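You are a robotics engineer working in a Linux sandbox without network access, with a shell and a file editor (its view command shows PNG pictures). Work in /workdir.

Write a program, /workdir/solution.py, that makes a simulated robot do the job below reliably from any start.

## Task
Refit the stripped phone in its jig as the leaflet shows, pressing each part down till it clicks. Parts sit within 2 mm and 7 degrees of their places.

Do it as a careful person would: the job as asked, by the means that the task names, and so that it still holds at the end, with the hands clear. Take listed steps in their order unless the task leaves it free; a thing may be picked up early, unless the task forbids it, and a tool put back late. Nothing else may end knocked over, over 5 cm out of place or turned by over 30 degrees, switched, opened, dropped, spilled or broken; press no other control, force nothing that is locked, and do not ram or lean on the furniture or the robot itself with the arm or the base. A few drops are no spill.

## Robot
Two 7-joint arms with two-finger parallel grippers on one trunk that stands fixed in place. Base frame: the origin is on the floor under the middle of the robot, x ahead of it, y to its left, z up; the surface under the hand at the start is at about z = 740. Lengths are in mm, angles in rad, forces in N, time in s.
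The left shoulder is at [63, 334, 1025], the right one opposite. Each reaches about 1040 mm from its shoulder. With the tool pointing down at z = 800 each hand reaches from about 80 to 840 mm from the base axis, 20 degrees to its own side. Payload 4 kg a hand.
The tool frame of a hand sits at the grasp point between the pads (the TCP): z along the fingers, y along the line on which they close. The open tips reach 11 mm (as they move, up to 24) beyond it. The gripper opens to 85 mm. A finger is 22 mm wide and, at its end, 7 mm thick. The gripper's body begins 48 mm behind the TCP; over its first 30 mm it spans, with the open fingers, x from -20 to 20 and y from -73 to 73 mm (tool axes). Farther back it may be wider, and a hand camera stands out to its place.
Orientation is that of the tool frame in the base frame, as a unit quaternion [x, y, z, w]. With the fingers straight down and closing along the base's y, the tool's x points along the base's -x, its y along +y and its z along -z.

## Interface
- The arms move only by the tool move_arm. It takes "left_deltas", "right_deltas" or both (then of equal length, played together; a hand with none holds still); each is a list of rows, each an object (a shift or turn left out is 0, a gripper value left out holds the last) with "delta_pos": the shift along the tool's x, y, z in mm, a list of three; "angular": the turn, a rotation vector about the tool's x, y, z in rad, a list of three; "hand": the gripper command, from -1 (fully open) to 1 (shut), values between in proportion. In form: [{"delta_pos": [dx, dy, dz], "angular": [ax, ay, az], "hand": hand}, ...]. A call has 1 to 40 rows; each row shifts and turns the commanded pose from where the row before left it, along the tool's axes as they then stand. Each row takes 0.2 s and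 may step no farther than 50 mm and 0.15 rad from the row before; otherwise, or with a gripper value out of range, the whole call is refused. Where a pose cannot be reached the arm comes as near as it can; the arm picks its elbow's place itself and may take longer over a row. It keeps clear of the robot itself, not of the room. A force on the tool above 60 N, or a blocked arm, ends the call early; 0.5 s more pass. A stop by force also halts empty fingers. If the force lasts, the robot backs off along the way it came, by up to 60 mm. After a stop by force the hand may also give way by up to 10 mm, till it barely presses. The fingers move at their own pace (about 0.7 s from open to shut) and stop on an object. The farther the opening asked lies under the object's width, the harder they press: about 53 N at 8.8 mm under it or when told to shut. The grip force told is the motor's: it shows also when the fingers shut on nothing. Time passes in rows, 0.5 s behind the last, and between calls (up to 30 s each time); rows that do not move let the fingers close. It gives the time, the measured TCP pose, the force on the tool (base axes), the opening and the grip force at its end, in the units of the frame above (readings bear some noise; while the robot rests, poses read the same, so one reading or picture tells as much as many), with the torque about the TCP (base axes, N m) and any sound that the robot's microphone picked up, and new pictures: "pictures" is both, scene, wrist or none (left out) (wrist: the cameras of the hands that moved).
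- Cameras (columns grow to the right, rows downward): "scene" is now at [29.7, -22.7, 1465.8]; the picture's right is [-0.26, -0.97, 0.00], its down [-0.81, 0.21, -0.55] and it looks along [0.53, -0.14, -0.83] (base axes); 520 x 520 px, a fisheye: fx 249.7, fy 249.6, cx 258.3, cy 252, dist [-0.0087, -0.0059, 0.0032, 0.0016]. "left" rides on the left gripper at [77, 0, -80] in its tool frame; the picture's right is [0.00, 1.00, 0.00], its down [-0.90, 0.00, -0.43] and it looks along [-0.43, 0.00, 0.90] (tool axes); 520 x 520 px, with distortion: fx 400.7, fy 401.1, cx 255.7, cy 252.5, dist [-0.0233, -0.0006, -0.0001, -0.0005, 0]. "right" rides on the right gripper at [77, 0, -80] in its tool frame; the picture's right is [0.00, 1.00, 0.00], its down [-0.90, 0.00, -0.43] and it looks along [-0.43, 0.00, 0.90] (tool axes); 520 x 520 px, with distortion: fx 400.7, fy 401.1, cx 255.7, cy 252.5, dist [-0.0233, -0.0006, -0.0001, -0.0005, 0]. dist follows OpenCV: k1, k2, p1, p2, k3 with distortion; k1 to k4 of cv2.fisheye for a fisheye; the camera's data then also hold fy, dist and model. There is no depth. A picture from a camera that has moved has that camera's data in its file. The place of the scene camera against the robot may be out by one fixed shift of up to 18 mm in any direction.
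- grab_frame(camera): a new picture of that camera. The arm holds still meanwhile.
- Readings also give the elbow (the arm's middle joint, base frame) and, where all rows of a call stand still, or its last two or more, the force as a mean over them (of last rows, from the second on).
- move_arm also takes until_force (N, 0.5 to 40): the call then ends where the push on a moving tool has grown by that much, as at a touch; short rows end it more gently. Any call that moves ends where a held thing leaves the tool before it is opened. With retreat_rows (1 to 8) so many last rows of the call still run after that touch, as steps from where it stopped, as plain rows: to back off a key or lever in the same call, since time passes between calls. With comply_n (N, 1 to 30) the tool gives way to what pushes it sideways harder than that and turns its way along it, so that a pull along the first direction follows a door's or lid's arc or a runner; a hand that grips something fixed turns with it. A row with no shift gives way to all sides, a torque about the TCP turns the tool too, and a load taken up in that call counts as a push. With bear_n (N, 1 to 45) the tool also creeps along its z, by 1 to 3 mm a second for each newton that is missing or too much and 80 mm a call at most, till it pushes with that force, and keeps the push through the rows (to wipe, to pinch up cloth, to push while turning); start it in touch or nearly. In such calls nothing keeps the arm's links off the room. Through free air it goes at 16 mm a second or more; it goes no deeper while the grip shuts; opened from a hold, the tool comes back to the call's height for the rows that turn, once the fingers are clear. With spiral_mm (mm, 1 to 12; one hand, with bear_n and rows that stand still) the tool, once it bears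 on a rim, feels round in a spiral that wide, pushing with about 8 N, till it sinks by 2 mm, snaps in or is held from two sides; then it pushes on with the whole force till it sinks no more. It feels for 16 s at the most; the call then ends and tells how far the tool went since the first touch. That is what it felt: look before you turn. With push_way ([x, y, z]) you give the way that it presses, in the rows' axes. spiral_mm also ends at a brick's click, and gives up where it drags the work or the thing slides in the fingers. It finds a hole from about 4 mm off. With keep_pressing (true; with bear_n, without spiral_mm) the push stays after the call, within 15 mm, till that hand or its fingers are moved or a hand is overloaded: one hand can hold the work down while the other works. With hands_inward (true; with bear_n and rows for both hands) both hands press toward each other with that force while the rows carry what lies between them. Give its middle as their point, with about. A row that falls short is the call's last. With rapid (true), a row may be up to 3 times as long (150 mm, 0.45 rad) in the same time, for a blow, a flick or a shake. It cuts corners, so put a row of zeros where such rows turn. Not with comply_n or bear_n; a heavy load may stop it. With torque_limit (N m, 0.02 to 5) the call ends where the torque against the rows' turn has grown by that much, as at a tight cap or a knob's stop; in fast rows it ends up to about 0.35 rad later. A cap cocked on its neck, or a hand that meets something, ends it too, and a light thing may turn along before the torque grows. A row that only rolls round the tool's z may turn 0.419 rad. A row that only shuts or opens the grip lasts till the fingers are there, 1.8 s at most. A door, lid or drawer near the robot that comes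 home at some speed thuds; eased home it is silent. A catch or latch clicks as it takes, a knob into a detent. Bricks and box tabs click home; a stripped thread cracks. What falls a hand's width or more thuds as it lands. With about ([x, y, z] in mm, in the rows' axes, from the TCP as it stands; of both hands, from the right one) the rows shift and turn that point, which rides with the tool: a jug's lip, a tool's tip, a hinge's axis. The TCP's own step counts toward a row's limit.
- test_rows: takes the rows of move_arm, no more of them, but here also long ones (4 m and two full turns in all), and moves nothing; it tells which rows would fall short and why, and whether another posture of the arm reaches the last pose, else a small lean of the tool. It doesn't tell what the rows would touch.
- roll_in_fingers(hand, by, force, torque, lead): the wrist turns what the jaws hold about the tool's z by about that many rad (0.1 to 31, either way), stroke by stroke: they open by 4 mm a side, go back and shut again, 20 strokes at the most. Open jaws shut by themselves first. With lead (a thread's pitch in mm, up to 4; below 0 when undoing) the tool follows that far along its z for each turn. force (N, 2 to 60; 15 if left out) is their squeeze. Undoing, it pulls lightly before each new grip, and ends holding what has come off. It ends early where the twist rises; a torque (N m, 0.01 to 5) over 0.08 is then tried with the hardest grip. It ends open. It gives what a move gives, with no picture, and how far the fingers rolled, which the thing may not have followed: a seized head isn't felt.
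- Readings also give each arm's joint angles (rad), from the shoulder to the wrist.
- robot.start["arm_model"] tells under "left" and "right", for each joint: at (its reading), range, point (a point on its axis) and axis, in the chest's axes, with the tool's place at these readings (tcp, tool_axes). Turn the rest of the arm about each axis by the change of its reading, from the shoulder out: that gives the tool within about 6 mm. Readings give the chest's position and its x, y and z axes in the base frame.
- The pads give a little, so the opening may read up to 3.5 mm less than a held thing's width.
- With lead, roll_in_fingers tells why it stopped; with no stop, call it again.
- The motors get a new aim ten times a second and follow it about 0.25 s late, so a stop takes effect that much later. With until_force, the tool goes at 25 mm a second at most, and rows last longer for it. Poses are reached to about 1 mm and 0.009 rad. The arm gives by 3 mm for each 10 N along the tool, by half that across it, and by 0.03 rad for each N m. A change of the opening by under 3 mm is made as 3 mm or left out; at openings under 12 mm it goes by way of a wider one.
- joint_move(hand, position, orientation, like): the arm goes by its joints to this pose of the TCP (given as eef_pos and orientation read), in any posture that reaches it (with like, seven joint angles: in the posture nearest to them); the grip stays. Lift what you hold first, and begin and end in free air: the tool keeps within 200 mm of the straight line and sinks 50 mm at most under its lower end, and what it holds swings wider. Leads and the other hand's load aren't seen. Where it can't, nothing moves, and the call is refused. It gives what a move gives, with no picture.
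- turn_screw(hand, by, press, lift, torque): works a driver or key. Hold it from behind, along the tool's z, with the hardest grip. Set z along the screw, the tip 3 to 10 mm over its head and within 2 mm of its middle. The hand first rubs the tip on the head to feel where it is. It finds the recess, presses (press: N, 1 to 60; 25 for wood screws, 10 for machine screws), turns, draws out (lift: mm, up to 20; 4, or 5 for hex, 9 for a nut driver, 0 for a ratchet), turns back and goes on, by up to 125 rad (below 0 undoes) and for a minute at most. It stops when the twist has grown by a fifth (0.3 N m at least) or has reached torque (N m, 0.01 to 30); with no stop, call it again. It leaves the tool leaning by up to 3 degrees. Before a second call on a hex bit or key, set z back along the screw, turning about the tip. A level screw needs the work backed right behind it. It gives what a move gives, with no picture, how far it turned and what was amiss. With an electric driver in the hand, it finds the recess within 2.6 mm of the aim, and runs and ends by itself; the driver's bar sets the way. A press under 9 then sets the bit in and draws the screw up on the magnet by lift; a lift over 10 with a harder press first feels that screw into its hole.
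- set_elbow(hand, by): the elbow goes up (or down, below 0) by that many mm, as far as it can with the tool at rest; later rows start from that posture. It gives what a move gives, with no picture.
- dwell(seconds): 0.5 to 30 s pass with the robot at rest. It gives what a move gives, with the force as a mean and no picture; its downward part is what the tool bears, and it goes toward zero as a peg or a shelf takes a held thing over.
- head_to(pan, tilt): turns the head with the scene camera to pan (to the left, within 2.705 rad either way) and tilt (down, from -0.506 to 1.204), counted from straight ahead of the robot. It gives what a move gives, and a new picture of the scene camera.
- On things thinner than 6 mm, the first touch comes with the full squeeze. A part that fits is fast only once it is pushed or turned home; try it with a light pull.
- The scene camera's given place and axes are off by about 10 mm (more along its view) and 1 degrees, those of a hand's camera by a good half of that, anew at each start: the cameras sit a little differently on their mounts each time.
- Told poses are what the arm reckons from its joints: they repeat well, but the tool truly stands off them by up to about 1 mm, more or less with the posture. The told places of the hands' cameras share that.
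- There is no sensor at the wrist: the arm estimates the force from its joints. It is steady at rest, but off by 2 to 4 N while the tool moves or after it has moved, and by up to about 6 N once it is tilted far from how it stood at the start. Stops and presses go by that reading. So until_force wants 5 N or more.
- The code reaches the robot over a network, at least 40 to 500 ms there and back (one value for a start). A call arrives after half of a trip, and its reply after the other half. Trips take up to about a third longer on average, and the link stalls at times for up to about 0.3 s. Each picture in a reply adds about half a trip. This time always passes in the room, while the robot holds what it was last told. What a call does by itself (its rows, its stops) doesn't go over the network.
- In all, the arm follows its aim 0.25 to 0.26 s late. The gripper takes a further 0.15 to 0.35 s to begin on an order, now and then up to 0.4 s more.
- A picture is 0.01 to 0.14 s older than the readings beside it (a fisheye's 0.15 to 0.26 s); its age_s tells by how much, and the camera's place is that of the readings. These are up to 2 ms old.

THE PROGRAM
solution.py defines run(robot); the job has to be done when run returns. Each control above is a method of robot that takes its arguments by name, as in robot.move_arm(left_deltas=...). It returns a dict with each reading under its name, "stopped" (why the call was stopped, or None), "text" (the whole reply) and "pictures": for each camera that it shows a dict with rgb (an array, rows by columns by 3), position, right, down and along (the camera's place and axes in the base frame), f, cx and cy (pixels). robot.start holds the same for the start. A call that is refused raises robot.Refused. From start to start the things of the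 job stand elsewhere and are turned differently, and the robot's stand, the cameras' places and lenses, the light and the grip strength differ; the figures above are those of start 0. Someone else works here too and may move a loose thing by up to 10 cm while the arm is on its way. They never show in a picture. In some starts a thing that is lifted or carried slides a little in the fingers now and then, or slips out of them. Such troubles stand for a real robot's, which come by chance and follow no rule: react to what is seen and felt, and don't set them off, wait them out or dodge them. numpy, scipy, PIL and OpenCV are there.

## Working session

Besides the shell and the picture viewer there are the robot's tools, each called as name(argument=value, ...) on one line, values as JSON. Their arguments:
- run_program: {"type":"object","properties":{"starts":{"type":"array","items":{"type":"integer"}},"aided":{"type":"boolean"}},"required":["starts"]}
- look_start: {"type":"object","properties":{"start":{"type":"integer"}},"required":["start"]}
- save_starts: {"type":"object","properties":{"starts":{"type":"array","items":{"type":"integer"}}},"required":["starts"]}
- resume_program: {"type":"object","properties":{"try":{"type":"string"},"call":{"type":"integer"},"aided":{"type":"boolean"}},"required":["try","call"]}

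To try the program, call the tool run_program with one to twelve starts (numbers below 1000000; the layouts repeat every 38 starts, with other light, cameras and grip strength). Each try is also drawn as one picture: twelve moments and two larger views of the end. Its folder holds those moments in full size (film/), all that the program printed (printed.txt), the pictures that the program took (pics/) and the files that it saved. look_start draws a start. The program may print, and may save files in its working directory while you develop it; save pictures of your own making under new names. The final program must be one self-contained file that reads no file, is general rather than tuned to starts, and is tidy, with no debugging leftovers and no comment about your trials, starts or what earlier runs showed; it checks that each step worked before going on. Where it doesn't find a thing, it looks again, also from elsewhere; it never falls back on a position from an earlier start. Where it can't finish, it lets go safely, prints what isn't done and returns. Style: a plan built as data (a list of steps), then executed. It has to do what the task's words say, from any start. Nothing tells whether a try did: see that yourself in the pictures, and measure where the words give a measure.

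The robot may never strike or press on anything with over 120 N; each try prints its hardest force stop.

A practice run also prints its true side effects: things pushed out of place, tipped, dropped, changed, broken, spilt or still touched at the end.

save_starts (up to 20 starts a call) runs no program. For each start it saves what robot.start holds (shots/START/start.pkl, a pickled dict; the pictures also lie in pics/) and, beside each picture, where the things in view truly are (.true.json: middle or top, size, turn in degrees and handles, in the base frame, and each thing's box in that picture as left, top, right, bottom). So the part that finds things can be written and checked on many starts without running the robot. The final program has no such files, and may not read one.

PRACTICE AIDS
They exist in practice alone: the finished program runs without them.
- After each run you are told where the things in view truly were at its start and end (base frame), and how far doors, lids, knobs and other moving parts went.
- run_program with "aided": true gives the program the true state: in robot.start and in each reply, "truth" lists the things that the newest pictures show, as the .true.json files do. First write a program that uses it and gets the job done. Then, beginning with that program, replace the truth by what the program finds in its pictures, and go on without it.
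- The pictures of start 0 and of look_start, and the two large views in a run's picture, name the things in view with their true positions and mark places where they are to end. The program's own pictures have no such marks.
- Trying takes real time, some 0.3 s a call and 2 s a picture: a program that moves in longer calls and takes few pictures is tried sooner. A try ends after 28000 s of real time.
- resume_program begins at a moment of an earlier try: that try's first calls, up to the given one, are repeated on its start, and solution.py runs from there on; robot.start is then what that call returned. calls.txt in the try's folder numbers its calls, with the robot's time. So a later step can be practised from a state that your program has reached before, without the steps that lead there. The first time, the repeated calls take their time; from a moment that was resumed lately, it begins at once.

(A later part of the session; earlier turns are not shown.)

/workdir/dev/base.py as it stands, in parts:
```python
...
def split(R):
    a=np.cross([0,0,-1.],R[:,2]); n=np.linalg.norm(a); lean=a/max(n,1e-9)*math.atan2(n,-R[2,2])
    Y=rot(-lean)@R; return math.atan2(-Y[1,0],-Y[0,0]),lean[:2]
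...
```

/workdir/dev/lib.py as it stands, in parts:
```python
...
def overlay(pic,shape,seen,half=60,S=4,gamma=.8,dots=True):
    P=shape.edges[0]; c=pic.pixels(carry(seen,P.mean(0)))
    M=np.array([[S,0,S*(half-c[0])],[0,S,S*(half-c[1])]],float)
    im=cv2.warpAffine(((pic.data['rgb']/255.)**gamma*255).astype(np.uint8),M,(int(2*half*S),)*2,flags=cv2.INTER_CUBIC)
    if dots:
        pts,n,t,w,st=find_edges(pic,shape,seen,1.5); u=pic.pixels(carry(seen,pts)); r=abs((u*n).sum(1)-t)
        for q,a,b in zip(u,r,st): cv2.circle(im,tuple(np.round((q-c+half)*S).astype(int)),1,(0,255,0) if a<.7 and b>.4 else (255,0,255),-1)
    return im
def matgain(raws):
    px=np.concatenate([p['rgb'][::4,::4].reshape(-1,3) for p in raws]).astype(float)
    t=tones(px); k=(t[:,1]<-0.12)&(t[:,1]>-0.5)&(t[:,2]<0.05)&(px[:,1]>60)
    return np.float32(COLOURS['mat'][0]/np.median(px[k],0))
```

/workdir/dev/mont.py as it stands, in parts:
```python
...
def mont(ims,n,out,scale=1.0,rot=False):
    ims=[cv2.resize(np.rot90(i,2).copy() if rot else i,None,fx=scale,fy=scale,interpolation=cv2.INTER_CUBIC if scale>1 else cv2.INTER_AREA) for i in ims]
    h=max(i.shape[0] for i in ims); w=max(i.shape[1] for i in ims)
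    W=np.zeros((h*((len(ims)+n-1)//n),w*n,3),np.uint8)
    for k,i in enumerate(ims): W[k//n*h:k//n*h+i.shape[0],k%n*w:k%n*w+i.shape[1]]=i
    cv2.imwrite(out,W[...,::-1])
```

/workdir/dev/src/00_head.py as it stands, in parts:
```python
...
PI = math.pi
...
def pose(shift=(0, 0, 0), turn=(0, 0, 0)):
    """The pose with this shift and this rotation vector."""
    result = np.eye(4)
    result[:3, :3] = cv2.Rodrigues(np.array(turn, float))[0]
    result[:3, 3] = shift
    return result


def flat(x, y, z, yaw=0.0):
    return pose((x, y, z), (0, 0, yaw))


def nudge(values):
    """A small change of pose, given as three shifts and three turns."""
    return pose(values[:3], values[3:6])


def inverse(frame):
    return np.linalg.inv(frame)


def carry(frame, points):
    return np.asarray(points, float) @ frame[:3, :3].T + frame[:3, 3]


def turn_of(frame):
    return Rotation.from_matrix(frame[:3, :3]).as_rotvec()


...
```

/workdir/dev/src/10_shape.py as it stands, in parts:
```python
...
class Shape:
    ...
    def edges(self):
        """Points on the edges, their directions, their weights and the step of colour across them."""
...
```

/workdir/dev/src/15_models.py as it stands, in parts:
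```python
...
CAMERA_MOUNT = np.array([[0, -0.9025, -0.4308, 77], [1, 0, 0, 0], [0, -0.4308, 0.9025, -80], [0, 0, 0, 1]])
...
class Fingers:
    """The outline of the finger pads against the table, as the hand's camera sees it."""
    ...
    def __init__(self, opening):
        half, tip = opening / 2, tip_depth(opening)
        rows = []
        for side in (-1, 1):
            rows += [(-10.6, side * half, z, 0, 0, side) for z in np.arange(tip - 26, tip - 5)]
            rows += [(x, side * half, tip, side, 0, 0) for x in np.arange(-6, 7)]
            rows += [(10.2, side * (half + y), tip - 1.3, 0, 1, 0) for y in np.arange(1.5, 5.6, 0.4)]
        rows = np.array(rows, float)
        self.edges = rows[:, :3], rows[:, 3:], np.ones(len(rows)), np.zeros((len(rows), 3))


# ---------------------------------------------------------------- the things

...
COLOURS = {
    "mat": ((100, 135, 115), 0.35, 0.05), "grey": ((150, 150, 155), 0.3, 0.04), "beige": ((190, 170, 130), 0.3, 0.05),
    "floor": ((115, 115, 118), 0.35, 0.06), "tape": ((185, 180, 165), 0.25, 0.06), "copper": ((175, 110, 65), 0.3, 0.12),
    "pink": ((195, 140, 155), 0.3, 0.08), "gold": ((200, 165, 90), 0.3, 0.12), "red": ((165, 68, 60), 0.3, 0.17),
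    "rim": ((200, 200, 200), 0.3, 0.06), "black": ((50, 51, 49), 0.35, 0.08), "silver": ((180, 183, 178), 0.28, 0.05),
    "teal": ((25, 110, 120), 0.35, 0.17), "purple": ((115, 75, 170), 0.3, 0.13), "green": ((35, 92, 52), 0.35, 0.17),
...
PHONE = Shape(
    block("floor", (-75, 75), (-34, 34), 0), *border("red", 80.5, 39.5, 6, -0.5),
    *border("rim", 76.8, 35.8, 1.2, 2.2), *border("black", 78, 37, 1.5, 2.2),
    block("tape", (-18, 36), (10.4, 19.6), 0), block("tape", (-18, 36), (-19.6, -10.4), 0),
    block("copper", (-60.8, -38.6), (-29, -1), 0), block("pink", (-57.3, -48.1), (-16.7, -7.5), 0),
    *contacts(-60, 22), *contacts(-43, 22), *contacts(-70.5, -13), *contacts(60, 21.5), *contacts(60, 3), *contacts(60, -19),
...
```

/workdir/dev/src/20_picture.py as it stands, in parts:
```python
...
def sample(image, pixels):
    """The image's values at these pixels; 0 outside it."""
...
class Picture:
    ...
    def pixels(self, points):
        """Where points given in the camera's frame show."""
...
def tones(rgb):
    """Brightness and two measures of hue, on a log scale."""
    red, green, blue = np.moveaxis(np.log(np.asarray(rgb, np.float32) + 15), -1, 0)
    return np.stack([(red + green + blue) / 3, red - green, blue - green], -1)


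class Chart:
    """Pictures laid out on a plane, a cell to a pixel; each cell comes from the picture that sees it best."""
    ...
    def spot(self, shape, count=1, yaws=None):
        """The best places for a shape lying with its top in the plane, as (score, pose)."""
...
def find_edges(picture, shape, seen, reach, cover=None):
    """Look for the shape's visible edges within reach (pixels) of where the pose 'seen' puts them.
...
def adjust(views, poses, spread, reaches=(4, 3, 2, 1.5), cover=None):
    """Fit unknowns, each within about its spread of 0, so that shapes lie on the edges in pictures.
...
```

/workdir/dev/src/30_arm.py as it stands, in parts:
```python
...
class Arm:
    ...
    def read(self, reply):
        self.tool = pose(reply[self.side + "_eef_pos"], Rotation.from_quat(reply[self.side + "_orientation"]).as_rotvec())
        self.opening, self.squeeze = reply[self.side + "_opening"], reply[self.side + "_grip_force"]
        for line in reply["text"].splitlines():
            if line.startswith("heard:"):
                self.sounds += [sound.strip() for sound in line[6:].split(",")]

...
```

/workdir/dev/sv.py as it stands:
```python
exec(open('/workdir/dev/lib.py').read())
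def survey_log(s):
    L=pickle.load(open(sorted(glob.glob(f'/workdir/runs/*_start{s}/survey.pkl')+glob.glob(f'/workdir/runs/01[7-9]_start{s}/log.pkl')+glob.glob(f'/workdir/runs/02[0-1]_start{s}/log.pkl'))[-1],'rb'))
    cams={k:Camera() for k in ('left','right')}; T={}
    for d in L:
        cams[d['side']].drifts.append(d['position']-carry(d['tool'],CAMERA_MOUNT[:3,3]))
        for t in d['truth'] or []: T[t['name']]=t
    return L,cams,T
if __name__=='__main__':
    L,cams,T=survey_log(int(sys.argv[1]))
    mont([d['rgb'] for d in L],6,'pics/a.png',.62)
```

run_program(starts=[27,28,29,30,31,32,33,34,35,36,37], aided=true)

```text
start 27: the program ran to its end; ended at 73 s after 40 calls; force stops 0; side effects: none; picture: runs/020_start27/film.png
truly, at the start (base frame, mm): large camera middle [592.0, 168.0, 755.0], turned -119.0 degrees; small camera middle [540.0, 46.0, 743.0], turned 36.0 degrees; earpiece middle [792.0, 289.0, 742.0], turned -152.0 degrees; camera clamp middle [591.0, 289.0, 755.0], turned -119.0 degrees; main board middle [493.0, 266.0, 747.0], turned -173.0 degrees; plug guard middle [768.0, 246.0, 743.0], turned 33.0 degrees; buzzer motor middle [534.0, 159.0, 742.0], turned -27.0 degrees; charging board middle [419.0, -99.0, 742.0], turned -84.0 degrees; speaker box middle [443.0, -314.0, 755.0], turned -88.0 degrees; flat battery pack middle [512.0, -217.0, 754.0], turned -88.0 degrees; ribbon link middle [580.0, -244.0, 754.0], turned -88.0 degrees; beige module board middle [495.0, -247.0, 746.0], turned -88.0 degrees; stripped phone middle [626.0, -5.0, 762.0], turned -90.0 degrees; grey module board middle [574.0, 248.0, 746.0], turned -119.0 degrees; refit leaflet middle [868.0, -41.0, 873.0], turned -98.0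 degrees
truly, at the end (base frame, mm): small camera middle [540.0, 46.0, 743.0], turned 36.0 degrees; main board middle [493.0, 266.0, 747.0], turned -173.0 degrees; charging board middle [419.0, -99.0, 742.0], turned -84.0 degrees; speaker box middle [443.0, -314.0, 755.0], turned -88.0 degrees; flat battery pack middle [512.0, -217.0, 754.0], turned -88.0 degrees; ribbon link middle [580.0, -244.0, 754.0], turned -88.0 degrees; beige module board middle [495.0, -247.0, 746.0], turned -88.0 degrees; grey module board middle [574.0, 248.0, 746.0], turned -119.0 degrees; stripped phone middle [626.0, -5.0, 762.0], turned -90.0 degrees

start 28: the program ran to its end; ended at 62 s after 40 calls; force stops 0; side effects: none; picture: runs/020_start28/film.png
truly, at the start (base frame, mm): large camera middle [553.0, 165.0, 755.0], turned -102.0 degrees; earpiece middle [528.0, -51.0, 742.0], turned 126.0 degrees; camera clamp middle [517.0, 281.0, 755.0], turned -102.0 degrees; main board middle [438.0, 270.0, 747.0], turned -164.0 degrees; plug guard middle [496.0, 18.0, 743.0], turned -79.0 degrees; buzzer motor middle [711.0, 27.0, 742.0], turned 113.0 degrees; charging board middle [714.0, -180.0, 748.0], turned 10.0 degrees; speaker box middle [573.0, -338.0, 755.0], turned -83.0 degrees; flat battery pack middle [633.0, -234.0, 754.0], turned -83.0 degrees; ribbon link middle [704.0, -255.0, 754.0], turned -83.0 degrees; grey module board middle [512.0, 236.0, 746.0], turned -102.0 degrees; stripped phone middle [626.0, -5.0, 762.0], turned -90.0 degrees; beige module board middle [619.0, -266.0, 746.0], turned -83.0 degrees
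truly, at the end (base frame, mm): earpiece middle [528.0, -51.0, 742.0], turned 126.0 degrees; main board middle [438.0, 270.0, 747.0], turned -164.0 degrees; buzzer motor middle [711.0, 27.0, 742.0], turned 113.0 degrees; flat battery pack middle [633.0, -234.0, 754.0], turned -83.0 degrees; ribbon link middle [704.0, -255.0, 754.0], turned -83.0 degrees; grey module board middle [512.0, 236.0, 746.0], turned -102.0 degrees; beige module board middle [619.0, -266.0, 746.0], turned -83.0 degrees; stripped phone middle [626.0, -5.0, 762.0], turned -90.0 degrees

start 29: the program ran to its end; ended at 56 s after 40 calls; force stops 0; side effects: none; picture: runs/020_start29/film.png
truly, at the start (base frame, mm): large camera middle [649.0, 162.0, 755.0], turned -75.0 degrees; small camera middle [640.0, 402.0, 743.0], turned 35.0 degrees; earpiece middle [734.0, -39.0, 742.0], turned 76.0 degrees; camera clamp middle [564.0, 248.0, 755.0], turned -75.0 degrees; main board middle [665.0, 225.0, 747.0], turned -82.0 degrees; plug guard middle [824.0, 321.0, 743.0], turned -172.0 degrees; buzzer motor middle [725.0, 13.0, 742.0], turned -166.0 degrees; charging board middle [610.0, -254.0, 747.0], turned -100.0 degrees; speaker box middle [570.0, -298.0, 755.0], turned -82.0 degrees; flat battery pack middle [629.0, -194.0, 754.0], turned -82.0 degrees; ribbon link middle [699.0, -214.0, 754.0], turned -82.0 degrees; grey module board middle [581.0, 206.0, 746.0], turned -75.0 degrees; beige module board middle [615.0, -226.0, 746.0], turned -82.0 degrees; stripped phone middle [626.0, -5.0, 762.0], turned -90.0 degrees
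truly, at the end (base frame, mm): earpiece middle [734.0, -39.0, 742.0], turned 76.0 degrees; camera clamp middle [564.0, 248.0, 755.0], turned -75.0 degrees; main board middle [665.0, 225.0, 747.0], turned -82.0 degrees; buzzer motor middle [725.0, 13.0, 742.0], turned -166.0 degrees; flat battery pack middle [629.0, -194.0, 754.0], turned -82.0 degrees; ribbon link middle [699.0, -214.0, 754.0], turned -82.0 degrees; grey module board middle [581.0, 206.0, 746.0], turned -75.0 degrees; beige module board middle [615.0, -226.0, 746.0], turned -82.0 degrees; stripped phone middle [626.0, -5.0, 762.0], turned -90.0 degrees

start 30: the program ran to its end; ended at 70 s after 40 calls; force stops 0; side effects: none; picture: runs/020_start30/film.png
truly, at the start (base frame, mm): large camera middle [662.0, 204.0, 755.0], turned -101.0 degrees; small camera middle [787.0, -87.0, 743.0], turned -103.0 degrees; earpiece middle [727.0, 135.0, 742.0], turned 142.0 degrees; camera clamp middle [623.0, 319.0, 755.0], turned -101.0 degrees; main board middle [891.0, 287.0, 742.0], turned 119.0 degrees; plug guard middle [559.0, -4.0, 743.0], turned -8.0 degrees; buzzer motor middle [555.0, 49.0, 742.0], turned -105.0 degrees; charging board middle [654.0, -183.0, 747.0], turned 152.0 degrees; speaker box middle [618.0, -361.0, 755.0], turned -75.0 degrees; flat battery pack middle [663.0, -250.0, 754.0], turned -75.0 degrees; ribbon link middle [735.0, -261.0, 754.0], turned -75.0 degrees; beige module board middle [654.0, -283.0, 746.0], turned -75.0 degrees; grey module board middle [620.0, 274.0, 746.0], turned -101.0 degrees; stripped phone middle [676.0, -5.0, 762.0], turned -90.0 degrees
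truly, at the end (base frame, mm): main board middle [891.0, 287.0, 742.0], turned 119.0 degrees; flat battery pack middle [663.0, -250.0, 754.0], turned -75.0 degrees; ribbon link middle [735.0, -261.0, 754.0], turned -75.0 degrees; grey module board middle [620.0, 274.0, 746.0], turned -101.0 degrees; beige module board middle [654.0, -283.0, 746.0], turned -75.0 degrees

start 31: the program ran to its end; ended at 62 s after 40 calls; force stops 0; side effects: none; picture: runs/020_start31/film.png
truly, at the start (base frame, mm): large camera middle [677.0, 231.0, 755.0], turned -67.0 degrees; small camera middle [778.0, 21.0, 743.0], turned -112.0 degrees; earpiece middle [522.0, 261.0, 747.0], turned -116.0 degrees; camera clamp middle [580.0, 304.0, 755.0], turned -67.0 degrees; main board middle [761.0, 102.0, 742.0], turned -68.0 degrees; plug guard middle [752.0, 284.0, 743.0], turned 131.0 degrees; buzzer motor middle [751.0, -302.0, 747.0], turned -128.0 degrees; charging board middle [456.0, -202.0, 742.0], turned 156.0 degrees; speaker box middle [633.0, -366.0, 755.0], turned -82.0 degrees; flat battery pack middle [693.0, -262.0, 754.0], turned -82.0 degrees; ribbon link middle [763.0, -282.0, 754.0], turned -82.0 degrees; beige module board middle [679.0, -294.0, 746.0], turned -82.0 degrees; stripped phone middle [676.0, -5.0, 762.0], turned -90.0 degrees; grey module board middle [602.0, 265.0, 746.0], turned -67.0 degrees
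truly, at the end (base frame, mm): small camera middle [778.0, 21.0, 743.0], turned -112.0 degrees; main board middle [761.0, 102.0, 742.0], turned -68.0 degrees; charging board middle [456.0, -202.0, 742.0], turned 156.0 degrees; flat battery pack middle [693.0, -262.0, 754.0], turned -82.0 degrees; ribbon link middle [763.0, -282.0, 754.0], turned -82.0 degrees; grey module board middle [602.0, 265.0, 746.0], turned -67.0 degrees; beige module board middle [679.0, -294.0, 746.0], turned -82.0 degrees

start 32: the program ran to its end; ended at 67 s after 40 calls; force stops 0; side effects: none; picture: runs/020_start32/film.png
truly, at the start (base frame, mm): large camera middle [573.0, 158.0, 755.0], turned -115.0 degrees; small camera middle [766.0, -45.0, 743.0], turned 74.0 degrees; earpiece middle [585.0, 202.0, 747.0], turned -46.0 degrees; camera clamp middle [562.0, 278.0, 755.0], turned -115.0 degrees; main board middle [902.0, 205.0, 742.0], turned -5.0 degrees; plug guard middle [523.0, 64.0, 743.0], turned -172.0 degrees; buzzer motor middle [603.0, -316.0, 747.0], turned -19.0 degrees; charging board middle [596.0, -267.0, 747.0], turned -148.0 degrees; speaker box middle [559.0, -314.0, 755.0], turned -86.0 degrees; flat battery pack middle [625.0, -214.0, 754.0], turned -86.0 degrees; ribbon link middle [694.0, -240.0, 754.0], turned -86.0 degrees; grey module board middle [548.0, 235.0, 746.0], turned -115.0 degrees; stripped phone middle [676.0, -5.0, 762.0], turned -90.0 degrees; beige module board middle [610.0, -245.0, 746.0], turned -86.0 degrees
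truly, at the end (base frame, mm): small camera middle [766.0, -45.0, 743.0], turned 74.0 degrees; main board middle [902.0, 205.0, 742.0], turned -5.0 degrees; flat battery pack middle [625.0, -214.0, 754.0], turned -86.0 degrees; ribbon link middle [694.0, -240.0, 754.0], turned -86.0 degrees; grey module board middle [548.0, 235.0, 746.0], turned -115.0 degrees; beige module board middle [610.0, -245.0, 746.0], turned -86.0 degrees

start 33: the program ran to its end; ended at 62 s after 40 calls; force stops 0; side effects: none; picture: runs/020_start33/film.png
truly, at the start (base frame, mm): large camera middle [731.0, 172.0, 755.0], turned -86.0 degrees; small camera middle [736.0, 116.0, 743.0], turned -172.0 degrees; earpiece middle [481.0, 249.0, 742.0], turned -141.0 degrees; camera clamp middle [665.0, 273.0, 755.0], turned -86.0 degrees; main board middle [689.0, 362.0, 742.0], turned -177.0 degrees; plug guard middle [531.0, 147.0, 743.0], turned -46.0 degrees; buzzer motor middle [750.0, 45.0, 742.0], turned 148.0 degrees; charging board middle [463.0, -166.0, 742.0], turned 68.0 degrees; flat battery pack middle [708.0, -260.0, 754.0], turned -76.0 degrees; ribbon link middle [780.0, -274.0, 754.0], turned -76.0 degrees; grey module board middle [673.0, 228.0, 746.0], turned -86.0 degrees; stripped phone middle [676.0, -5.0, 762.0], turned -90.0 degrees; beige module board middle [698.0, -294.0, 746.0], turned -76.0 degrees
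truly, at the end (base frame, mm): main board middle [689.0, 362.0, 742.0], turned -177.0 degrees; buzzer motor middle [750.0, 45.0, 742.0], turned 148.0 degrees; charging board middle [463.0, -166.0, 742.0], turned 68.0 degrees; flat battery pack middle [708.0, -260.0, 754.0], turned -76.0 degrees; grey module board middle [673.0, 228.0, 746.0], turned -86.0 degrees; beige module board middle [698.0, -294.0, 746.0], turned -76.0 degrees

start 34: the program ran to its end; ended at 59 s after 40 calls; force stops 0; side effects: none; picture: runs/020_start34/film.png
truly, at the start (base frame, mm): large camera middle [705.0, 297.0, 755.0], turned -60.0 degrees; small camera middle [750.0, 97.0, 743.0], turned 15.0 degrees; earpiece middle [638.0, 323.0, 747.0], turned -74.0 degrees; camera clamp middle [601.0, 357.0, 755.0], turned -60.0 degrees; main board middle [454.0, 70.0, 742.0], turned -100.0 degrees; plug guard middle [661.0, 349.0, 751.0], turned -140.0 degrees; buzzer motor middle [484.0, -3.0, 742.0], turned 66.0 degrees; charging board middle [600.0, -334.0, 742.0], turned 113.0 degrees; speaker box middle [567.0, -237.0, 755.0], turned -86.0 degrees; flat battery pack middle [633.0, -137.0, 754.0], turned -86.0 degrees; ribbon link middle [702.0, -162.0, 754.0], turned -86.0 degrees; beige module board middle [617.0, -169.0, 746.0], turned -86.0 degrees; grey module board middle [627.0, 321.0, 746.0], turned -60.0 degrees; stripped phone middle [626.0, 45.0, 762.0], turned -90.0 degrees
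truly, at the end (base frame, mm): main board middle [454.0, 70.0, 742.0], turned -100.0 degrees; charging board middle [600.0, -334.0, 742.0], turned 113.0 degrees; flat battery pack middle [633.0, -137.0, 754.0], turned -86.0 degrees; ribbon link middle [702.0, -162.0, 754.0], turned -86.0 degrees; grey module board middle [627.0, 321.0, 746.0], turned -60.0 degrees; beige module board middle [617.0, -169.0, 746.0], turned -86.0 degrees; stripped phone middle [626.0, 45.0, 762.0], turned -90.0 degrees

start 35: the program ran to its end; ended at 60 s after 40 calls; force stops 0; side effects: none; picture: runs/020_start35/film.png
truly, at the start (base frame, mm): large camera middle [692.0, 274.0, 755.0], turned -87.0 degrees; small camera middle [797.0, 422.0, 743.0], turned 35.0 degrees; earpiece middle [703.0, 158.0, 742.0], turned 93.0 degrees; camera clamp middle [626.0, 376.0, 755.0], turned -87.0 degrees; main board middle [570.0, 277.0, 747.0], turned 21.0 degrees; plug guard middle [453.0, 360.0, 743.0], turned 132.0 degrees; buzzer motor middle [494.0, 18.0, 742.0], turned 74.0 degrees; charging board middle [566.0, -96.0, 747.0], turned -102.0 degrees; speaker box middle [611.0, -195.0, 755.0], turned -92.0 degrees; flat battery pack middle [686.0, -101.0, 754.0], turned -92.0 degrees; ribbon link middle [752.0, -133.0, 754.0], turned -92.0 degrees; beige module board middle [667.0, -131.0, 746.0], turned -92.0 degrees; stripped phone middle [626.0, 95.0, 762.0], turned -90.0 degrees; grey module board middle [634.0, 331.0, 746.0], turned -87.0 degrees
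truly, at the end (base frame, mm): earpiece middle [703.0, 158.0, 742.0], turned 93.0 degrees; main board middle [570.0, 277.0, 747.0], turned 21.0 degrees; charging board middle [566.0, -96.0, 747.0], turned -102.0 degrees; flat battery pack middle [686.0, -101.0, 754.0], turned -92.0 degrees; ribbon link middle [752.0, -133.0, 754.0], turned -92.0 degrees; grey module board middle [634.0, 331.0, 746.0], turned -87.0 degrees; stripped phone middle [626.0, 95.0, 762.0], turned -90.0 degrees; beige module board middle [667.0, -131.0, 746.0], turned -92.0 degrees

start 36: the program ran to its end; ended at 59 s after 40 calls; force stops 0; side effects: none; picture: runs/020_start36/film.png
truly, at the start (base frame, mm): large camera middle [664.0, 216.0, 755.0], turned -85.0 degrees; small camera middle [579.0, 146.0, 743.0], turned 36.0 degrees; earpiece middle [709.0, 81.0, 742.0], turned 176.0 degrees; camera clamp middle [596.0, 316.0, 755.0], turned -85.0 degrees; main board middle [421.0, 62.0, 742.0], turned -87.0 degrees; plug guard middle [537.0, 52.0, 743.0], turned 97.0 degrees; buzzer motor middle [517.0, 112.0, 742.0], turned -5.0 degrees; charging board middle [528.0, -57.0, 742.0], turned 135.0 degrees; speaker box middle [476.0, -311.0, 755.0], turned -117.0 degrees; flat battery pack middle [584.0, -259.0, 754.0], turned -117.0 degrees; ribbon link middle [631.0, -316.0, 754.0], turned -117.0 degrees; beige module board middle [555.0, -278.0, 746.0], turned -117.0 degrees; stripped phone middle [626.0, -5.0, 762.0], turned -90.0 degrees; grey module board middle [605.0, 272.0, 746.0], turned -85.0 degrees
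truly, at the end (base frame, mm): earpiece middle [709.0, 81.0, 742.0], turned 176.0 degrees; main board middle [421.0, 62.0, 742.0], turned -87.0 degrees; plug guard middle [537.0, 52.0, 743.0], turned 97.0 degrees; charging board middle [528.0, -57.0, 742.0], turned 135.0 degrees; speaker box middle [476.0, -311.0, 755.0], turned -117.0 degrees; flat battery pack middle [584.0, -259.0, 754.0], turned -117.0 degrees; ribbon link middle [631.0, -316.0, 754.0], turned -117.0 degrees; beige module board middle [555.0, -278.0, 746.0], turned -117.0 degrees; grey module board middle [605.0, 272.0, 746.0], turned -85.0 degrees; stripped phone middle [626.0, -5.0, 762.0], turned -90.0 degrees

start 37: the program ran to its end; ended at 60 s after 40 calls; force stops 0; side effects: none; picture: runs/020_start37/film.png
truly, at the start (base frame, mm): large camera middle [654.0, 234.0, 755.0], turned -96.0 degrees; earpiece middle [742.0, 171.0, 742.0], turned -58.0 degrees; camera clamp middle [605.0, 344.0, 755.0], turned -96.0 degrees; main board middle [485.0, 325.0, 742.0], turned -154.0 degrees; plug guard middle [468.0, -7.0, 743.0], turned 156.0 degrees; buzzer motor middle [690.0, -230.0, 747.0], turned -73.0 degrees; charging board middle [532.0, -60.0, 742.0], turned 85.0 degrees; speaker box middle [506.0, -279.0, 755.0], turned -121.0 degrees; flat battery pack middle [617.0, -234.0, 754.0], turned -121.0 degrees; ribbon link middle [660.0, -294.0, 754.0], turned -121.0 degrees; beige module board middle [586.0, -251.0, 746.0], turned -121.0 degrees; stripped phone middle [626.0, 45.0, 762.0], turned -90.0 degrees; grey module board middle [605.0, 299.0, 746.0], turned -96.0 degrees
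truly, at the end (base frame, mm): main board middle [485.0, 325.0, 742.0], turned -154.0 degrees; charging board middle [532.0, -60.0, 742.0], turned 85.0 degrees; speaker box middle [506.0, -279.0, 755.0], turned -121.0 degrees; flat battery pack middle [617.0, -234.0, 754.0], turned -121.0 degrees; ribbon link middle [660.0, -294.0, 754.0], turned -121.0 degrees; beige module board middle [586.0, -251.0, 746.0], turned -121.0 degrees; grey module board middle [605.0, 299.0, 746.0], turned -96.0 degrees; stripped phone middle [626.0, 45.0, 762.0], turned -90.0 degrees
```

```bash
cd /workdir
cat > dev/tmp.py <<'E'
exec(open('/workdir/dev/sv.py').read().split("if __name__")[0])
ims=[]
for s in range(38):
    L,cams,T=survey_log(s); g=[matgain([d for d in L if d['side']==k and d['tag']=='survey']) for k in cams]
    ims.append(L[8]['rgb']); 
    t=T.get('refit leaflet'); ph=T['stripped phone']['centre']
    print(s,len(T),g[0],g[1],t and (t['centre'][:2],t['yaw']),L[0]['f'],L[0]['dist'][0])
mont(ims,10,'pics/a.png',.37)
E
python3 dev/tmp.py
```

```text
0 15 [1.15 1.24 1.22] [1.2  1.23 1.19] ([855.0, -17.0], -95.0) 400.7 -0.0233
1 15 [0.85 0.91 0.91] [0.79 0.84 0.84] ([872.0, 132.0], -101.0) 400.7 -0.0233
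2 15 [1.27 1.27 1.19] [1.64 1.63 1.55] ([897.0, -64.0], -84.0) 400.7 -0.0233
3 15 [1.2  1.15 1.01] [1.18 1.17 1.08] ([908.0, 61.0], -97.0) 400.7 -0.0233
4 15 [1.23 1.3  1.26] [1.18 1.24 1.21] ([905.0, -53.0], -91.0) 400.7 -0.0233
5 15 [1.14 1.02 0.91] [1.12 1.14 1.1 ] ([893.0, -40.0], -90.0) 400.7 -0.0233
6 15 [1.   0.98 0.94] [1.15 1.18 1.16] ([908.0, -3.0], -93.0) 400.7 -0.0233
7 15 [0.85 0.82 0.76] [0.88 0.89 0.85] ([889.0, 11.0], -85.0) 400.7 -0.0233
8 15 [1.02 1.05 1.06] [1.08 1.16 1.24] ([878.0, 117.0], -86.0) 400.7 -0.0233
9 15 [0.96 0.98 0.95] [1.03 1.1  1.11] ([907.0, -46.0], -93.0) 400.7 -0.0233
10 15 [0.79 0.88 0.91] [0.88 0.95 0.98] ([895.0, 0.0], -93.0) 400.7 -0.0233
11 15 [1.05 1.07 1.04] [1.19 1.21 1.15] ([898.0, -124.0], -88.0) 400.7 -0.0233
12 15 [1.14 1.13 1.07] [1.09 1.09 1.05] ([882.0, -104.0], -82.0) 400.7 -0.0233
13 15 [0.93 0.98 0.97] [1.   1.03 1.01] ([939.0, -131.0], -85.0) 400.7 -0.0233
14 15 [1.12 1.09 1.  ] [1.25 1.21 1.12] ([845.0, 78.0], -93.0) 400.7 -0.0233
15 15 [1.08 1.11 1.14] [1.09 1.21 1.21] ([975.0, -138.0], -88.0) 400.7 -0.0233
16 15 [1.15 1.22 1.16] [1.18 1.18 1.16] ([866.0, 17.0], -93.0) 400.7 -0.0233
17 15 [1.22 1.24 1.16] [1.28 1.29 1.19] ([934.0, -49.0], -90.0) 400.7 -0.0233
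18 15 [1.04 1.   0.97] [1.1  1.12 1.13] ([909.0, -73.0], -93.0) 400.7 -0.0233
19 15 [1.18 1.25 1.34] [1.15 1.18 1.2 ] ([900.0, -52.0], -94.0) 400.7 -0.0233
20 15 [1.04 1.05 1.03] [1.22 1.26 1.25] ([853.0, -74.0], -70.0) 400.7 -0.0233
21 15 [1.03 1.05 1.  ] [1.   1.04 0.99] ([963.0, 52.0], -87.0) 400.7 -0.0233
22 15 [1.14 1.07 0.99] [0.93 0.94 0.88] ([883.0, 48.0], -91.0) 400.7 -0.0233
23 15 [1.09 1.1  1.06] [1.02 1.03 0.97] ([906.0, 102.0], -85.0) 400.7 -0.0233
24 15 [1.25 1.26 1.24] [1.3  1.23 1.17] ([897.0, 70.0], -83.0) 400.7 -0.0233
25 15 [0.74 0.78 0.74] [0.93 0.94 0.87] ([845.0, -68.0], -92.0) 400.7 -0.0233
26 15 [0.99 1.02 1.07] [1.14 1.25 1.32] ([891.0, 138.0], -91.0) 400.7 -0.0233
27 15 [1.09 1.18 1.24] [1.01 1.12 1.16] ([868.0, -41.0], -98.0) 400.7 -0.0233
28 15 [0.97 1.02 1.  ] [1.04 1.04 1.02] ([869.0, 35.0], -85.0) 400.7 -0.0233
29 15 [0.99 1.03 1.02] [1.02 1.06 1.06] ([904.0, -27.0], -89.0) 400.7 -0.0233
30 15 [0.89 0.9  0.81] [1.03 1.04 0.94] ([949.0, 23.0], -86.0) 400.7 -0.0233
31 15 [1.05 1.1  1.03] [1.05 1.12 1.07] ([961.0, 31.0], -91.0) 400.7 -0.0233
32 15 [1.14 1.12 1.07] [1.12 1.14 1.07] ([892.0, -79.0], -90.0) 400.7 -0.0233
33 15 [0.74 0.75 0.68] [1.1  1.12 1.03] ([913.0, 98.0], -97.0) 400.7 -0.0233
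34 15 [1.05 1.09 1.11] [1.11 1.13 1.14] ([900.0, 112.0], -91.0) 400.7 -0.0233
35 15 [1.08 1.17 1.16] [1.06 1.12 1.12] ([904.0, 97.0], -88.0) 400.7 -0.0233
36 15 [1.12 1.13 1.13] [1.18 1.21 1.2 ] ([872.0, -1.0], -97.0) 400.7 -0.0233
37 15 [1.01 1.05 1.01] [0.96 1.06 1.06] ([902.0, 22.0], -90.0) 400.7 -0.0233
```

View /workdir/pics/a.png

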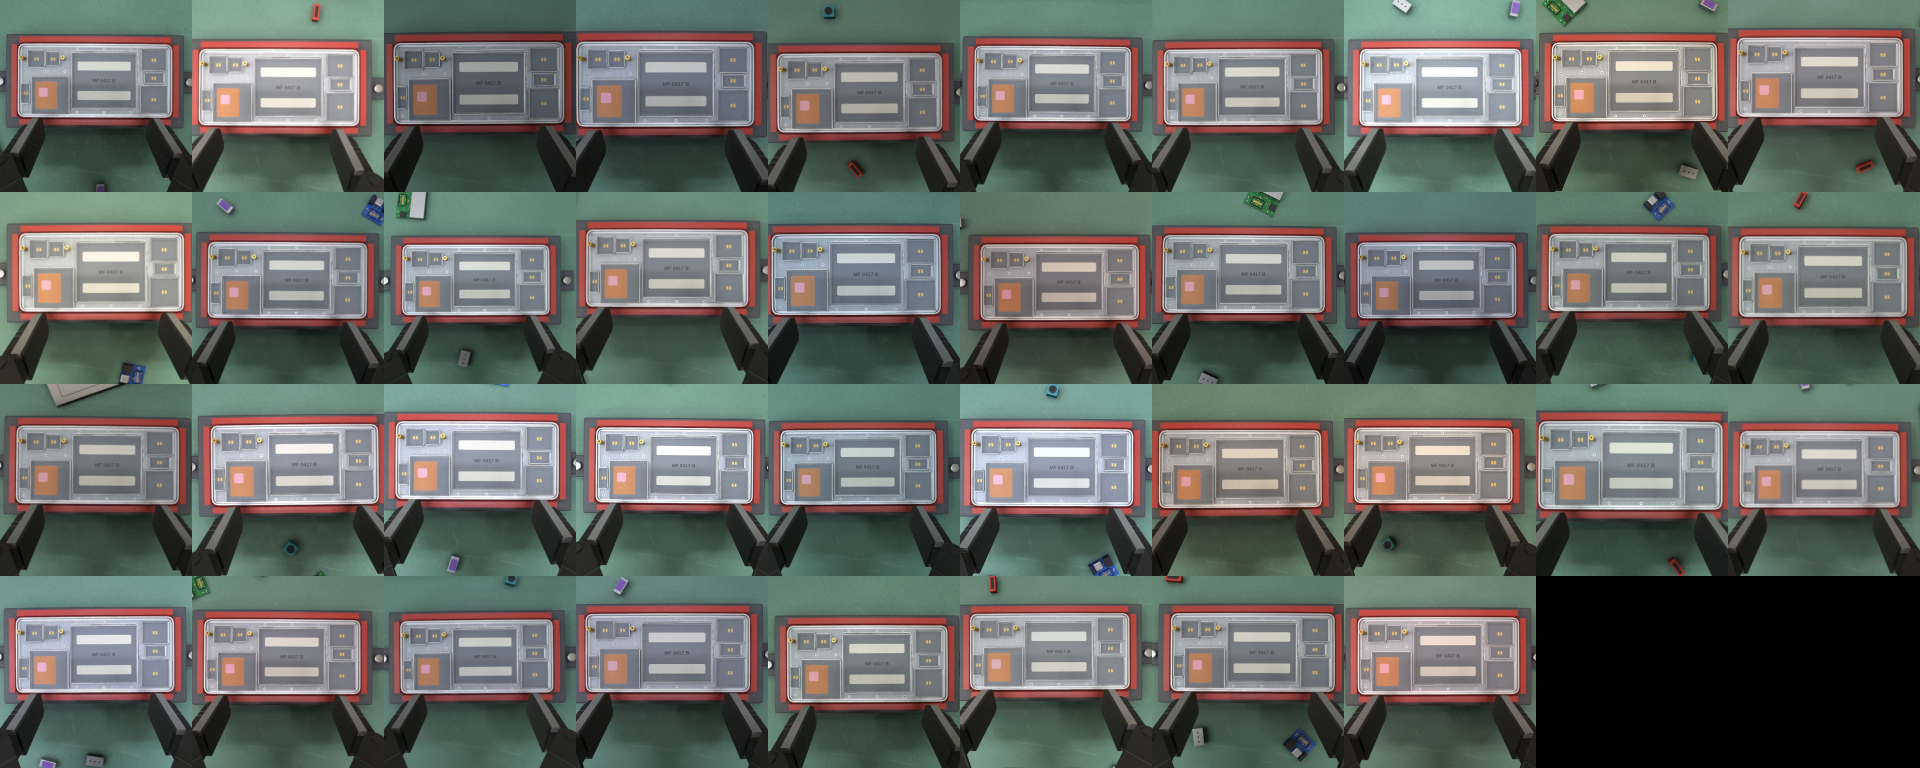

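```bash
cd /workdir; cat > dev/tmp.py <<'E'
exec(open('/workdir/dev/sv.py').read().split("if __name__")[0])
ims=[]
for s,side in ((2,'left'),(25,'right'),(11,'left')):
    L,cams,T=survey_log(s); cam=cams[side]; R=[d for d in L if d['side']==side and d['tag']=='survey']; cam.gain=matgain(R)
    P=Picture(dict(R[0],rgb=np.max([d['rgb'] for d in R],0)),cam,R[0]['opening']); F=Fingers(P.opening); F0=cam.fingers
    f=lambda v:F0@pose((0,0,10))@nudge(v)@pose((0,0,-10))
    v,m=adjust([(P,F)],lambda v:[f(v)],[4,4,4,.004,.004,.008],(24,16,12,8,5,3,2,1.5)); print(v,m)
    pts,n,t,w,st=find_edges(P,F,f(v),1.5); u=P.pixels(carry(f(v),pts)); print(np.round((sample(P.image,u+2*n)-sample(P.image,u-2*n)).mean(1)).astype(int).tolist())
    for sg in (-1,1):
        G=Fingers(P.opening); k=G.edges[0][:,1]*sg>0; G.edges=tuple(e[k] for e in G.edges); ims.append(overlay(P,G,f(v),70,4,.7))
mont(ims,3,'pics/a.png')
E
python3 dev/tmp.py
```

```text
[ 0.12 -3.84  6.78  0.    0.   -0.01] [0.81]
[177, 111, 112, 107, 106, 111, 110, 108, 106, 104, 106, 104, 101, 102, 98, 98, 93, 91, 88, 97, 93, 95, 94, 100, 106, 109, 116, 112, 116, 117, 116, 118, 112, 95, 72, 67, 61, 47, 24, 17, 16, 12, 7, 9, 14, 89, 101, 111, 98, 100, 117, 118, 106, 95, 97, 125, 146, 123, 97, 87, 87, 90, 90, 86, 104, 112, 86, 91, 86, 85, 90, 92, 91, 97, 94, 99, 93, 91, 82, 77, 76, 69, 34, 10, 9, 13, 16, 16, 13, 13]
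[-0.87 -1.67 -0.34 -0.   -0.    0.  ] [0.79]
[139, 139, 140, 139, 145, 145, 143, 143, 141, 137, 137, 136, 135, 135, 136, 134, 134, 135, 132, 134, 135, 128, 130, 124, 129, 127, 128, 129, 132, 133, 104, 100, 96, 94, 92, 88, 78, 47, 23, 17, 17, 17, 17, 17, 18, 91, 90, 88, 86, 86, 85, 82, 80, 82, 79, 76, 75, 73, 70, 69, 67, 64, 62, 61, 60, 60, 64, 65, 59, 65, 75, 83, 89, 95, 94, 95, 92, 65, 65, 65, 65, 55, 26, 8, 7, 8, 8, 9, 9, 9]
[-2.24 -2.27 -5.87  0.   -0.   -0.01] [0.77]
[83, 85, 84, 79, 81, 78, 80, 78, 75, 79, 75, 70, 71, 71, 69, 68, 67, 70, 68, 66, 67, 69, 70, 71, 72, 73, 77, 78, 81, 85, 86, 90, 90, 90, 77, 76, 67, 43, 28, 27, 27, 24, 24, 26, 26, 90, 91, 89, 90, 87, 90, 89, 87, 85, 87, 91, 147, 144, 143, 142, 143, 104, 85, 82, 84, 83, 75, 77, 76, 78, 73, 77, 78, 80, 75, 80, 76, 80, 80, 76, 74, 51, 23, 15, 18, 18, 17, 17, 16, 15]
```

View /workdir/pics/a.png

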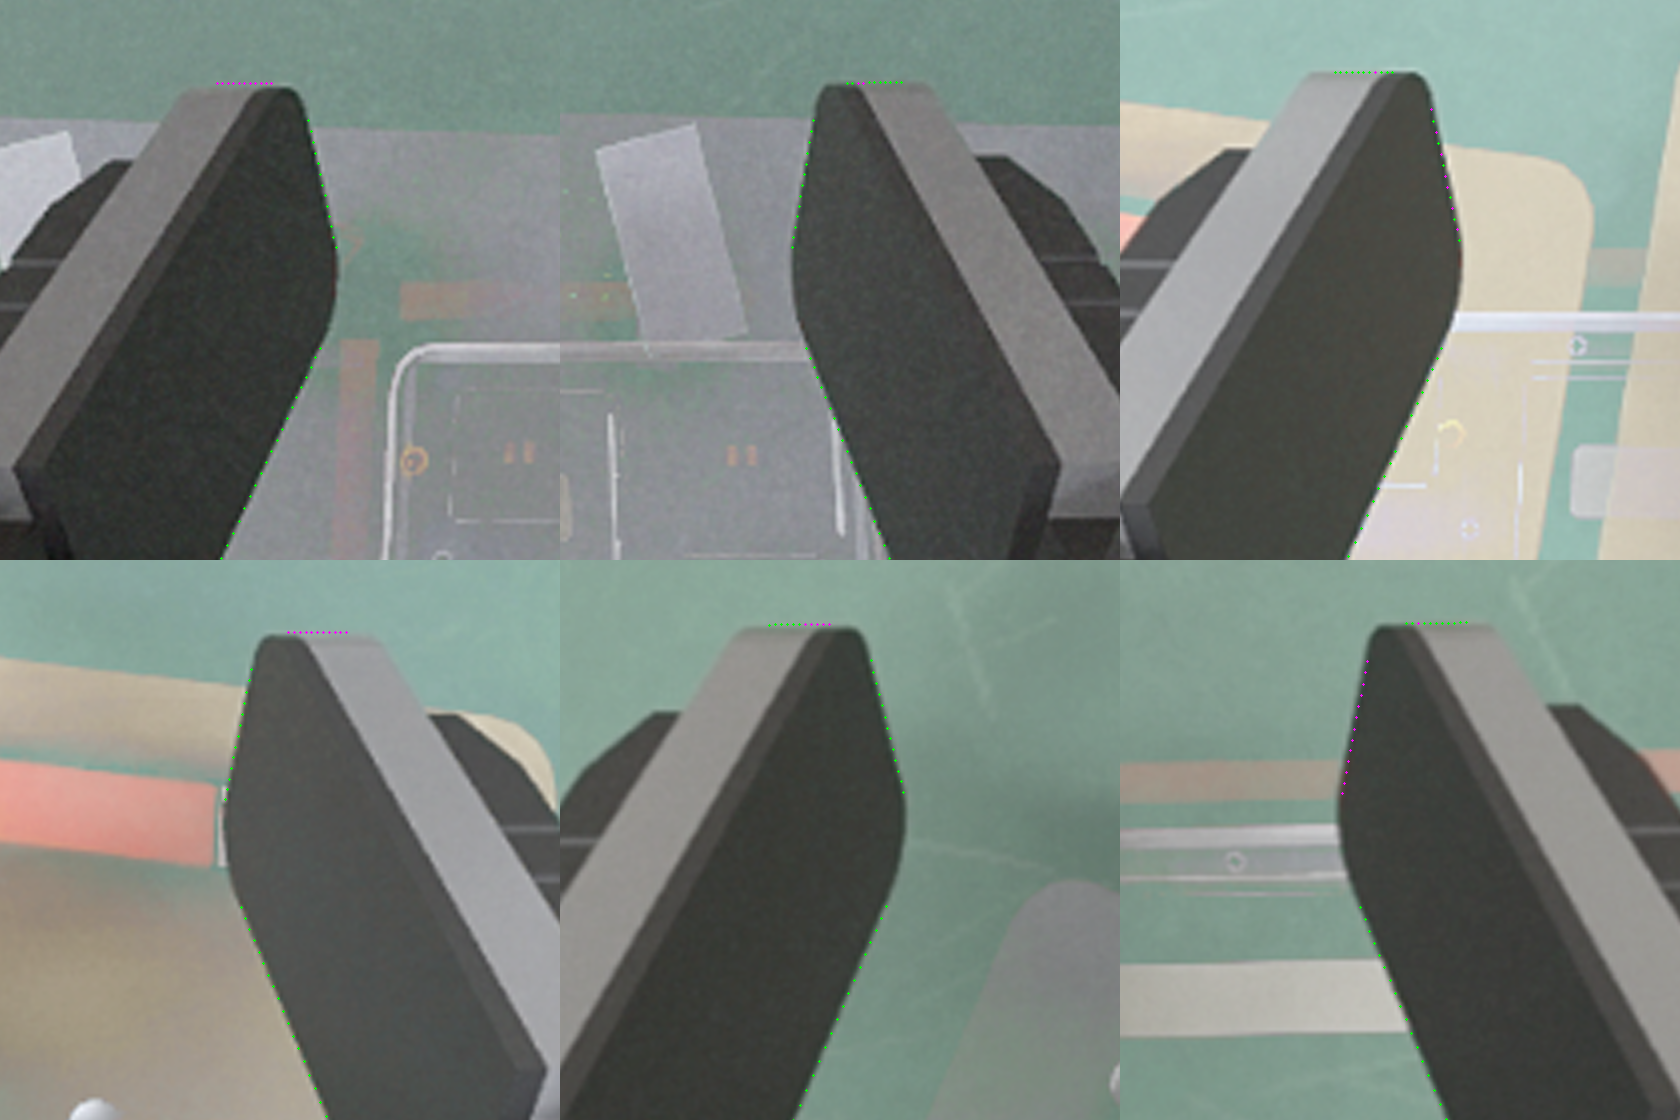

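```bash
cd /workdir; python3 - <<'E'
p='/workdir/dev/src/15_models.py'; s=open(p).read()
s=s.replace("np.ones(len(rows)), np.zeros((len(rows), 3))\n\n\n# ---","np.ones(len(rows)), np.full((len(rows), 3), 0.58)\n\n\n# ---")
open(p,'w').write(s)
E
cat > dev/src/25_finding.py <<'E'
# ---------------------------------------------------------------- finding things

def balance(camera, pictures):
    """Set the camera's gains so that the mat, which fills most of these pictures, gets its own colour."""
    rgb = np.concatenate([picture.data["rgb"][:320:4, ::4].reshape(-1, 3) for picture in pictures])
    _, red, blue = tones(rgb).T
    greenish = rgb[(red < -0.12) & (blue < 0.05) & (rgb[:, 1] > 40)]
    camera.gain = np.float32(COLOURS["mat"][0] / np.median(greenish if len(greenish) else rgb, 0))


def calibrate(camera, wide, close=(), phone=np.eye(4)):
    """Learn how the camera sits: its place from the fingers, its turn from close pictures of the phone.

    Gives the phone's pose and the smallest share of edges that is met."""
    brightest = np.max([picture.data["rgb"] for picture in wide], 0)
    hand = Picture({**wide[0].data, "rgb": brightest}, camera, wide[0].opening)
    views = [(hand, Fingers(hand.opening))] + [(picture, PHONE) for picture in close]
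    before, fingers = camera.offset, camera.fingers

    def poses(values):
        camera.offset = inverse(fingers @ nudge(values) @ CAMERA_MOUNT)
        return [camera.fingers] + [inverse(picture.frame) @ phone @ nudge(values[6:]) for picture in close]

    if close:
        values, shares = adjust(views, poses, [1, 1, 1, .01, .01, .01, 2, 2, 2, .002, .002, .02], (8, 6, 4, 3, 2, 1.5, 1.5))
    else:
        values, shares = adjust(views, poses, [4, 4, 4, .003, .003, .005] + [1] * 6, (24, 16, 12, 8, 5, 3, 2))
    poses(values)
    return phone @ nudge(values[6:]), shares.min()
E
cat > dev/t_cal.py <<'E'
exec(open('/workdir/dev/sv.py').read().split("if __name__")[0])
import time
def calibrated(s,verbose=False):
    L,cams,T=survey_log(s); W={};C={}
    for k,cam in cams.items():
        W[k]=[Picture(d,cam,d['opening']) for d in L if d['side']==k and d['tag']=='survey']; C[k]=[Picture(d,cam,d['opening']) for d in L if d['side']==k and d['tag']=='phone']
        balance(cam,W[k]); calibrate(cam,W[k])
    allw=W['left']+W['right']
    f=Chart(allw,flat(630,0,760),(500,700),3.0).spot(PHONE,2); ph=f[0][1]; out=[]
    for k,cam in cams.items():
        sc,g=Chart(C[k],ph,(220,140),1.0).spot(PHONE,1,tuple(np.arange(-8,9)*0.01))[0]
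        p,m=calibrate(cam,W[k],C[k],g); out.append(p)
        if verbose: print(s,k[0],'spot',np.array([f[0][0],f[1][0],sc]),'off',cam.offset[:3,3],(turn_of(cam.offset)*1e3).round(0),'err',p[:3,3]-[*T['stripped phone']['centre'][:2],760],(turn_of(p@flat(0,0,0,PI/2))*1e3).round(0),round(m,2))
    return W,C,cams,out,T
if __name__=='__main__':
    D={};E=[]
    for s in range(38):
        t=time.time(); W,C,cams,ph,T=calibrated(s,s%3==0); D[s]=({k:(c.offset,c.gain) for k,c in cams.items()},ph)
        E+=[np.r_[p[:3,3]-[*T['stripped phone']['centre'][:2],760],turn_of(p@flat(0,0,0,PI/2))*1e3] for p in ph]
    E=np.array(E); print(E.mean(0),E.std(0),abs(E).max(0),time.time()-t); pickle.dump(D,open('dev/cals.pkl','wb'))
E
python3 dev/t_cal.py
```

```text
0 l spot [1.09 0.88 1.06] off [-2.22  1.87  2.44] [26. 15.  4.] err [ 3.67 -2.86  6.69] [-0. -1. -1.] 0.34
0 r spot [1.09 0.88 1.46] off [-1.78  1.84 -6.17] [-7.  6. -7.] err [0.13 0.23 0.62] [-0. -0. -0.] 0.86
3 l spot [1.07 0.87 1.55] off [-3.34 -6.93  0.01] [-2. -6. -8.] err [-0.52  0.62 -0.7 ] [2. 0. 1.] 0.79
3 r spot [1.07 0.87 0.88] off [-2.78 -5.88  2.14] [-9. 29.  2.] err [ 3.76 -4.28  3.57] [ 0.  1. -3.] 0.31
6 l spot [1.22 0.89 1.56] off [2.78 0.19 2.  ] [-5.  5. -5.] err [-0.51 -0.15  0.94] [ 1.  1. -0.] 0.75
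6 r spot [1.22 0.89 1.52] off [ 3.5  -3.81 -2.17] [ 1. -4. -1.] err [0.46 0.6  0.37] [-0.  1.  1.] 0.83
9 l spot [1.23 0.94 1.59] off [ 0.87  4.01 -0.08] [ 1. -1.  7.] err [-0.13  0.13  0.29] [ 0. -0. -0.] 0.76
9 r spot [1.23 0.94 1.54] off [2.72 4.57 5.26] [-5. -3. -0.] err [-0.09  0.24 -0.25] [-0.  1.  3.] 0.69
12 l spot [1.31 0.89 1.56] off [  0.16   1.72 -12.92] [ 3.  9. -7.] err [ 0.04  0.94 -0.12] [-1.  1.  1.] 0.76
12 r spot [1.31 0.89 1.5 ] off [  1.42  -2.69 -13.67] [5. 7. 5.] err [0.11 0.33 0.7 ] [ 0. -1. -1.] 0.82
15 l spot [1.06 0.88 1.49] off [ 1.94 -0.97 -6.15] [-16.  -4.  -5.] err [-0.5  -0.69  0.36] [0. 1. 1.] 0.8
15 r spot [1.06 0.88 1.34] off [-3.32  1.63 -5.9 ] [ 4.  6. -2.] err [-7.33 -2.71  4.14] [-0.  0.  1.] 0.34
18 l spot [1.22 0.88 1.57] off [ 3.36  1.22 -1.04] [-5. -1.  5.] err [-0.73 -0.13  0.05] [ 0.  1. -1.] 0.76
18 r spot [1.22 0.88 1.56] off [-1.53  3.4  -0.5 ] [ 4. 14. -2.] err [0.26 0.35 0.89] [-0. -0.  1.] 0.83
21 l spot [0.88 0.8  1.55] off [-1.23  0.63  3.05] [-4.  8. -3.] err [-0.26  0.05 -0.3 ] [0. 1. 1.] 0.8
21 r spot [0.88 0.8  1.26] off [ 6.33 -4.67  2.19] [-12.  -6.   8.] err [  4.75 -13.02   3.46] [1. 0. 2.] 0.12
24 l spot [1.35 0.89 1.61] off [-1.19  6.57  8.42] [4. 5. 1.] err [-0.18  0.76  0.27] [-0. -0.  3.] 0.75
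24 r spot [1.35 0.89 1.52] off [ 3.38 -0.2  -5.29] [-1.  2.  2.] err [0.42 0.32 1.02] [1. 0. 0.] 0.84
27 l spot [1.28 0.92 1.57] off [-2.82 -2.7   8.22] [-4.  3.  3.] err [-0.07  0.36  0.18] [ 0.  1. -0.] 0.74
27 r spot [1.28 0.92 1.46] off [ 3.7   0.84 -4.01] [-1.  5. -3.] err [1.01 0.68 1.33] [-1. -0.  3.] 0.8
30 l spot [1.15 0.89 1.05] off [-1.09 -1.36  2.29] [11.  3. -1.] err [-2.73  0.14  7.17] [-1.  0.  3.] 0.43
30 r spot [1.15 0.89 1.49] off [ 0.85  2.43 -2.35] [-12. -13.   3.] err [0.55 0.7  0.36] [0. 1. 3.] 0.78
33 l spot [1.24 0.89 1.46] off [ 2.04 -2.62  0.71] [-10.  -7.  -1.] err [0.43 0.37 0.28] [ 1. -0. -1.] 0.8
33 r spot [1.24 0.89 1.47] off [2.97 3.16 3.21] [-18.  -2.   1.] err [-0.19  0.64  0.25] [-1.  1.  2.] 0.81
36 l spot [1.3  0.91 1.57] off [-0.29 -1.16 10.74] [ 7. -0.  4.] err [ 0.36 -0.07  0.3 ] [-2.  0.  1.] 0.74
36 r spot [1.3  0.91 1.21] off [-0.43  0.89 -1.63] [ -4. -13.  -0.] err [ 4.31 -2.87  4.89] [-1.  0. -2.] 0.29
[ 3.03 -4.16  1.21 -0.09  0.26 -0.68] [18.29 23.1   2.45  0.93  0.55  6.71] [123.34 144.91   9.26   3.21   1.47  32.64] 3.096637725830078
```

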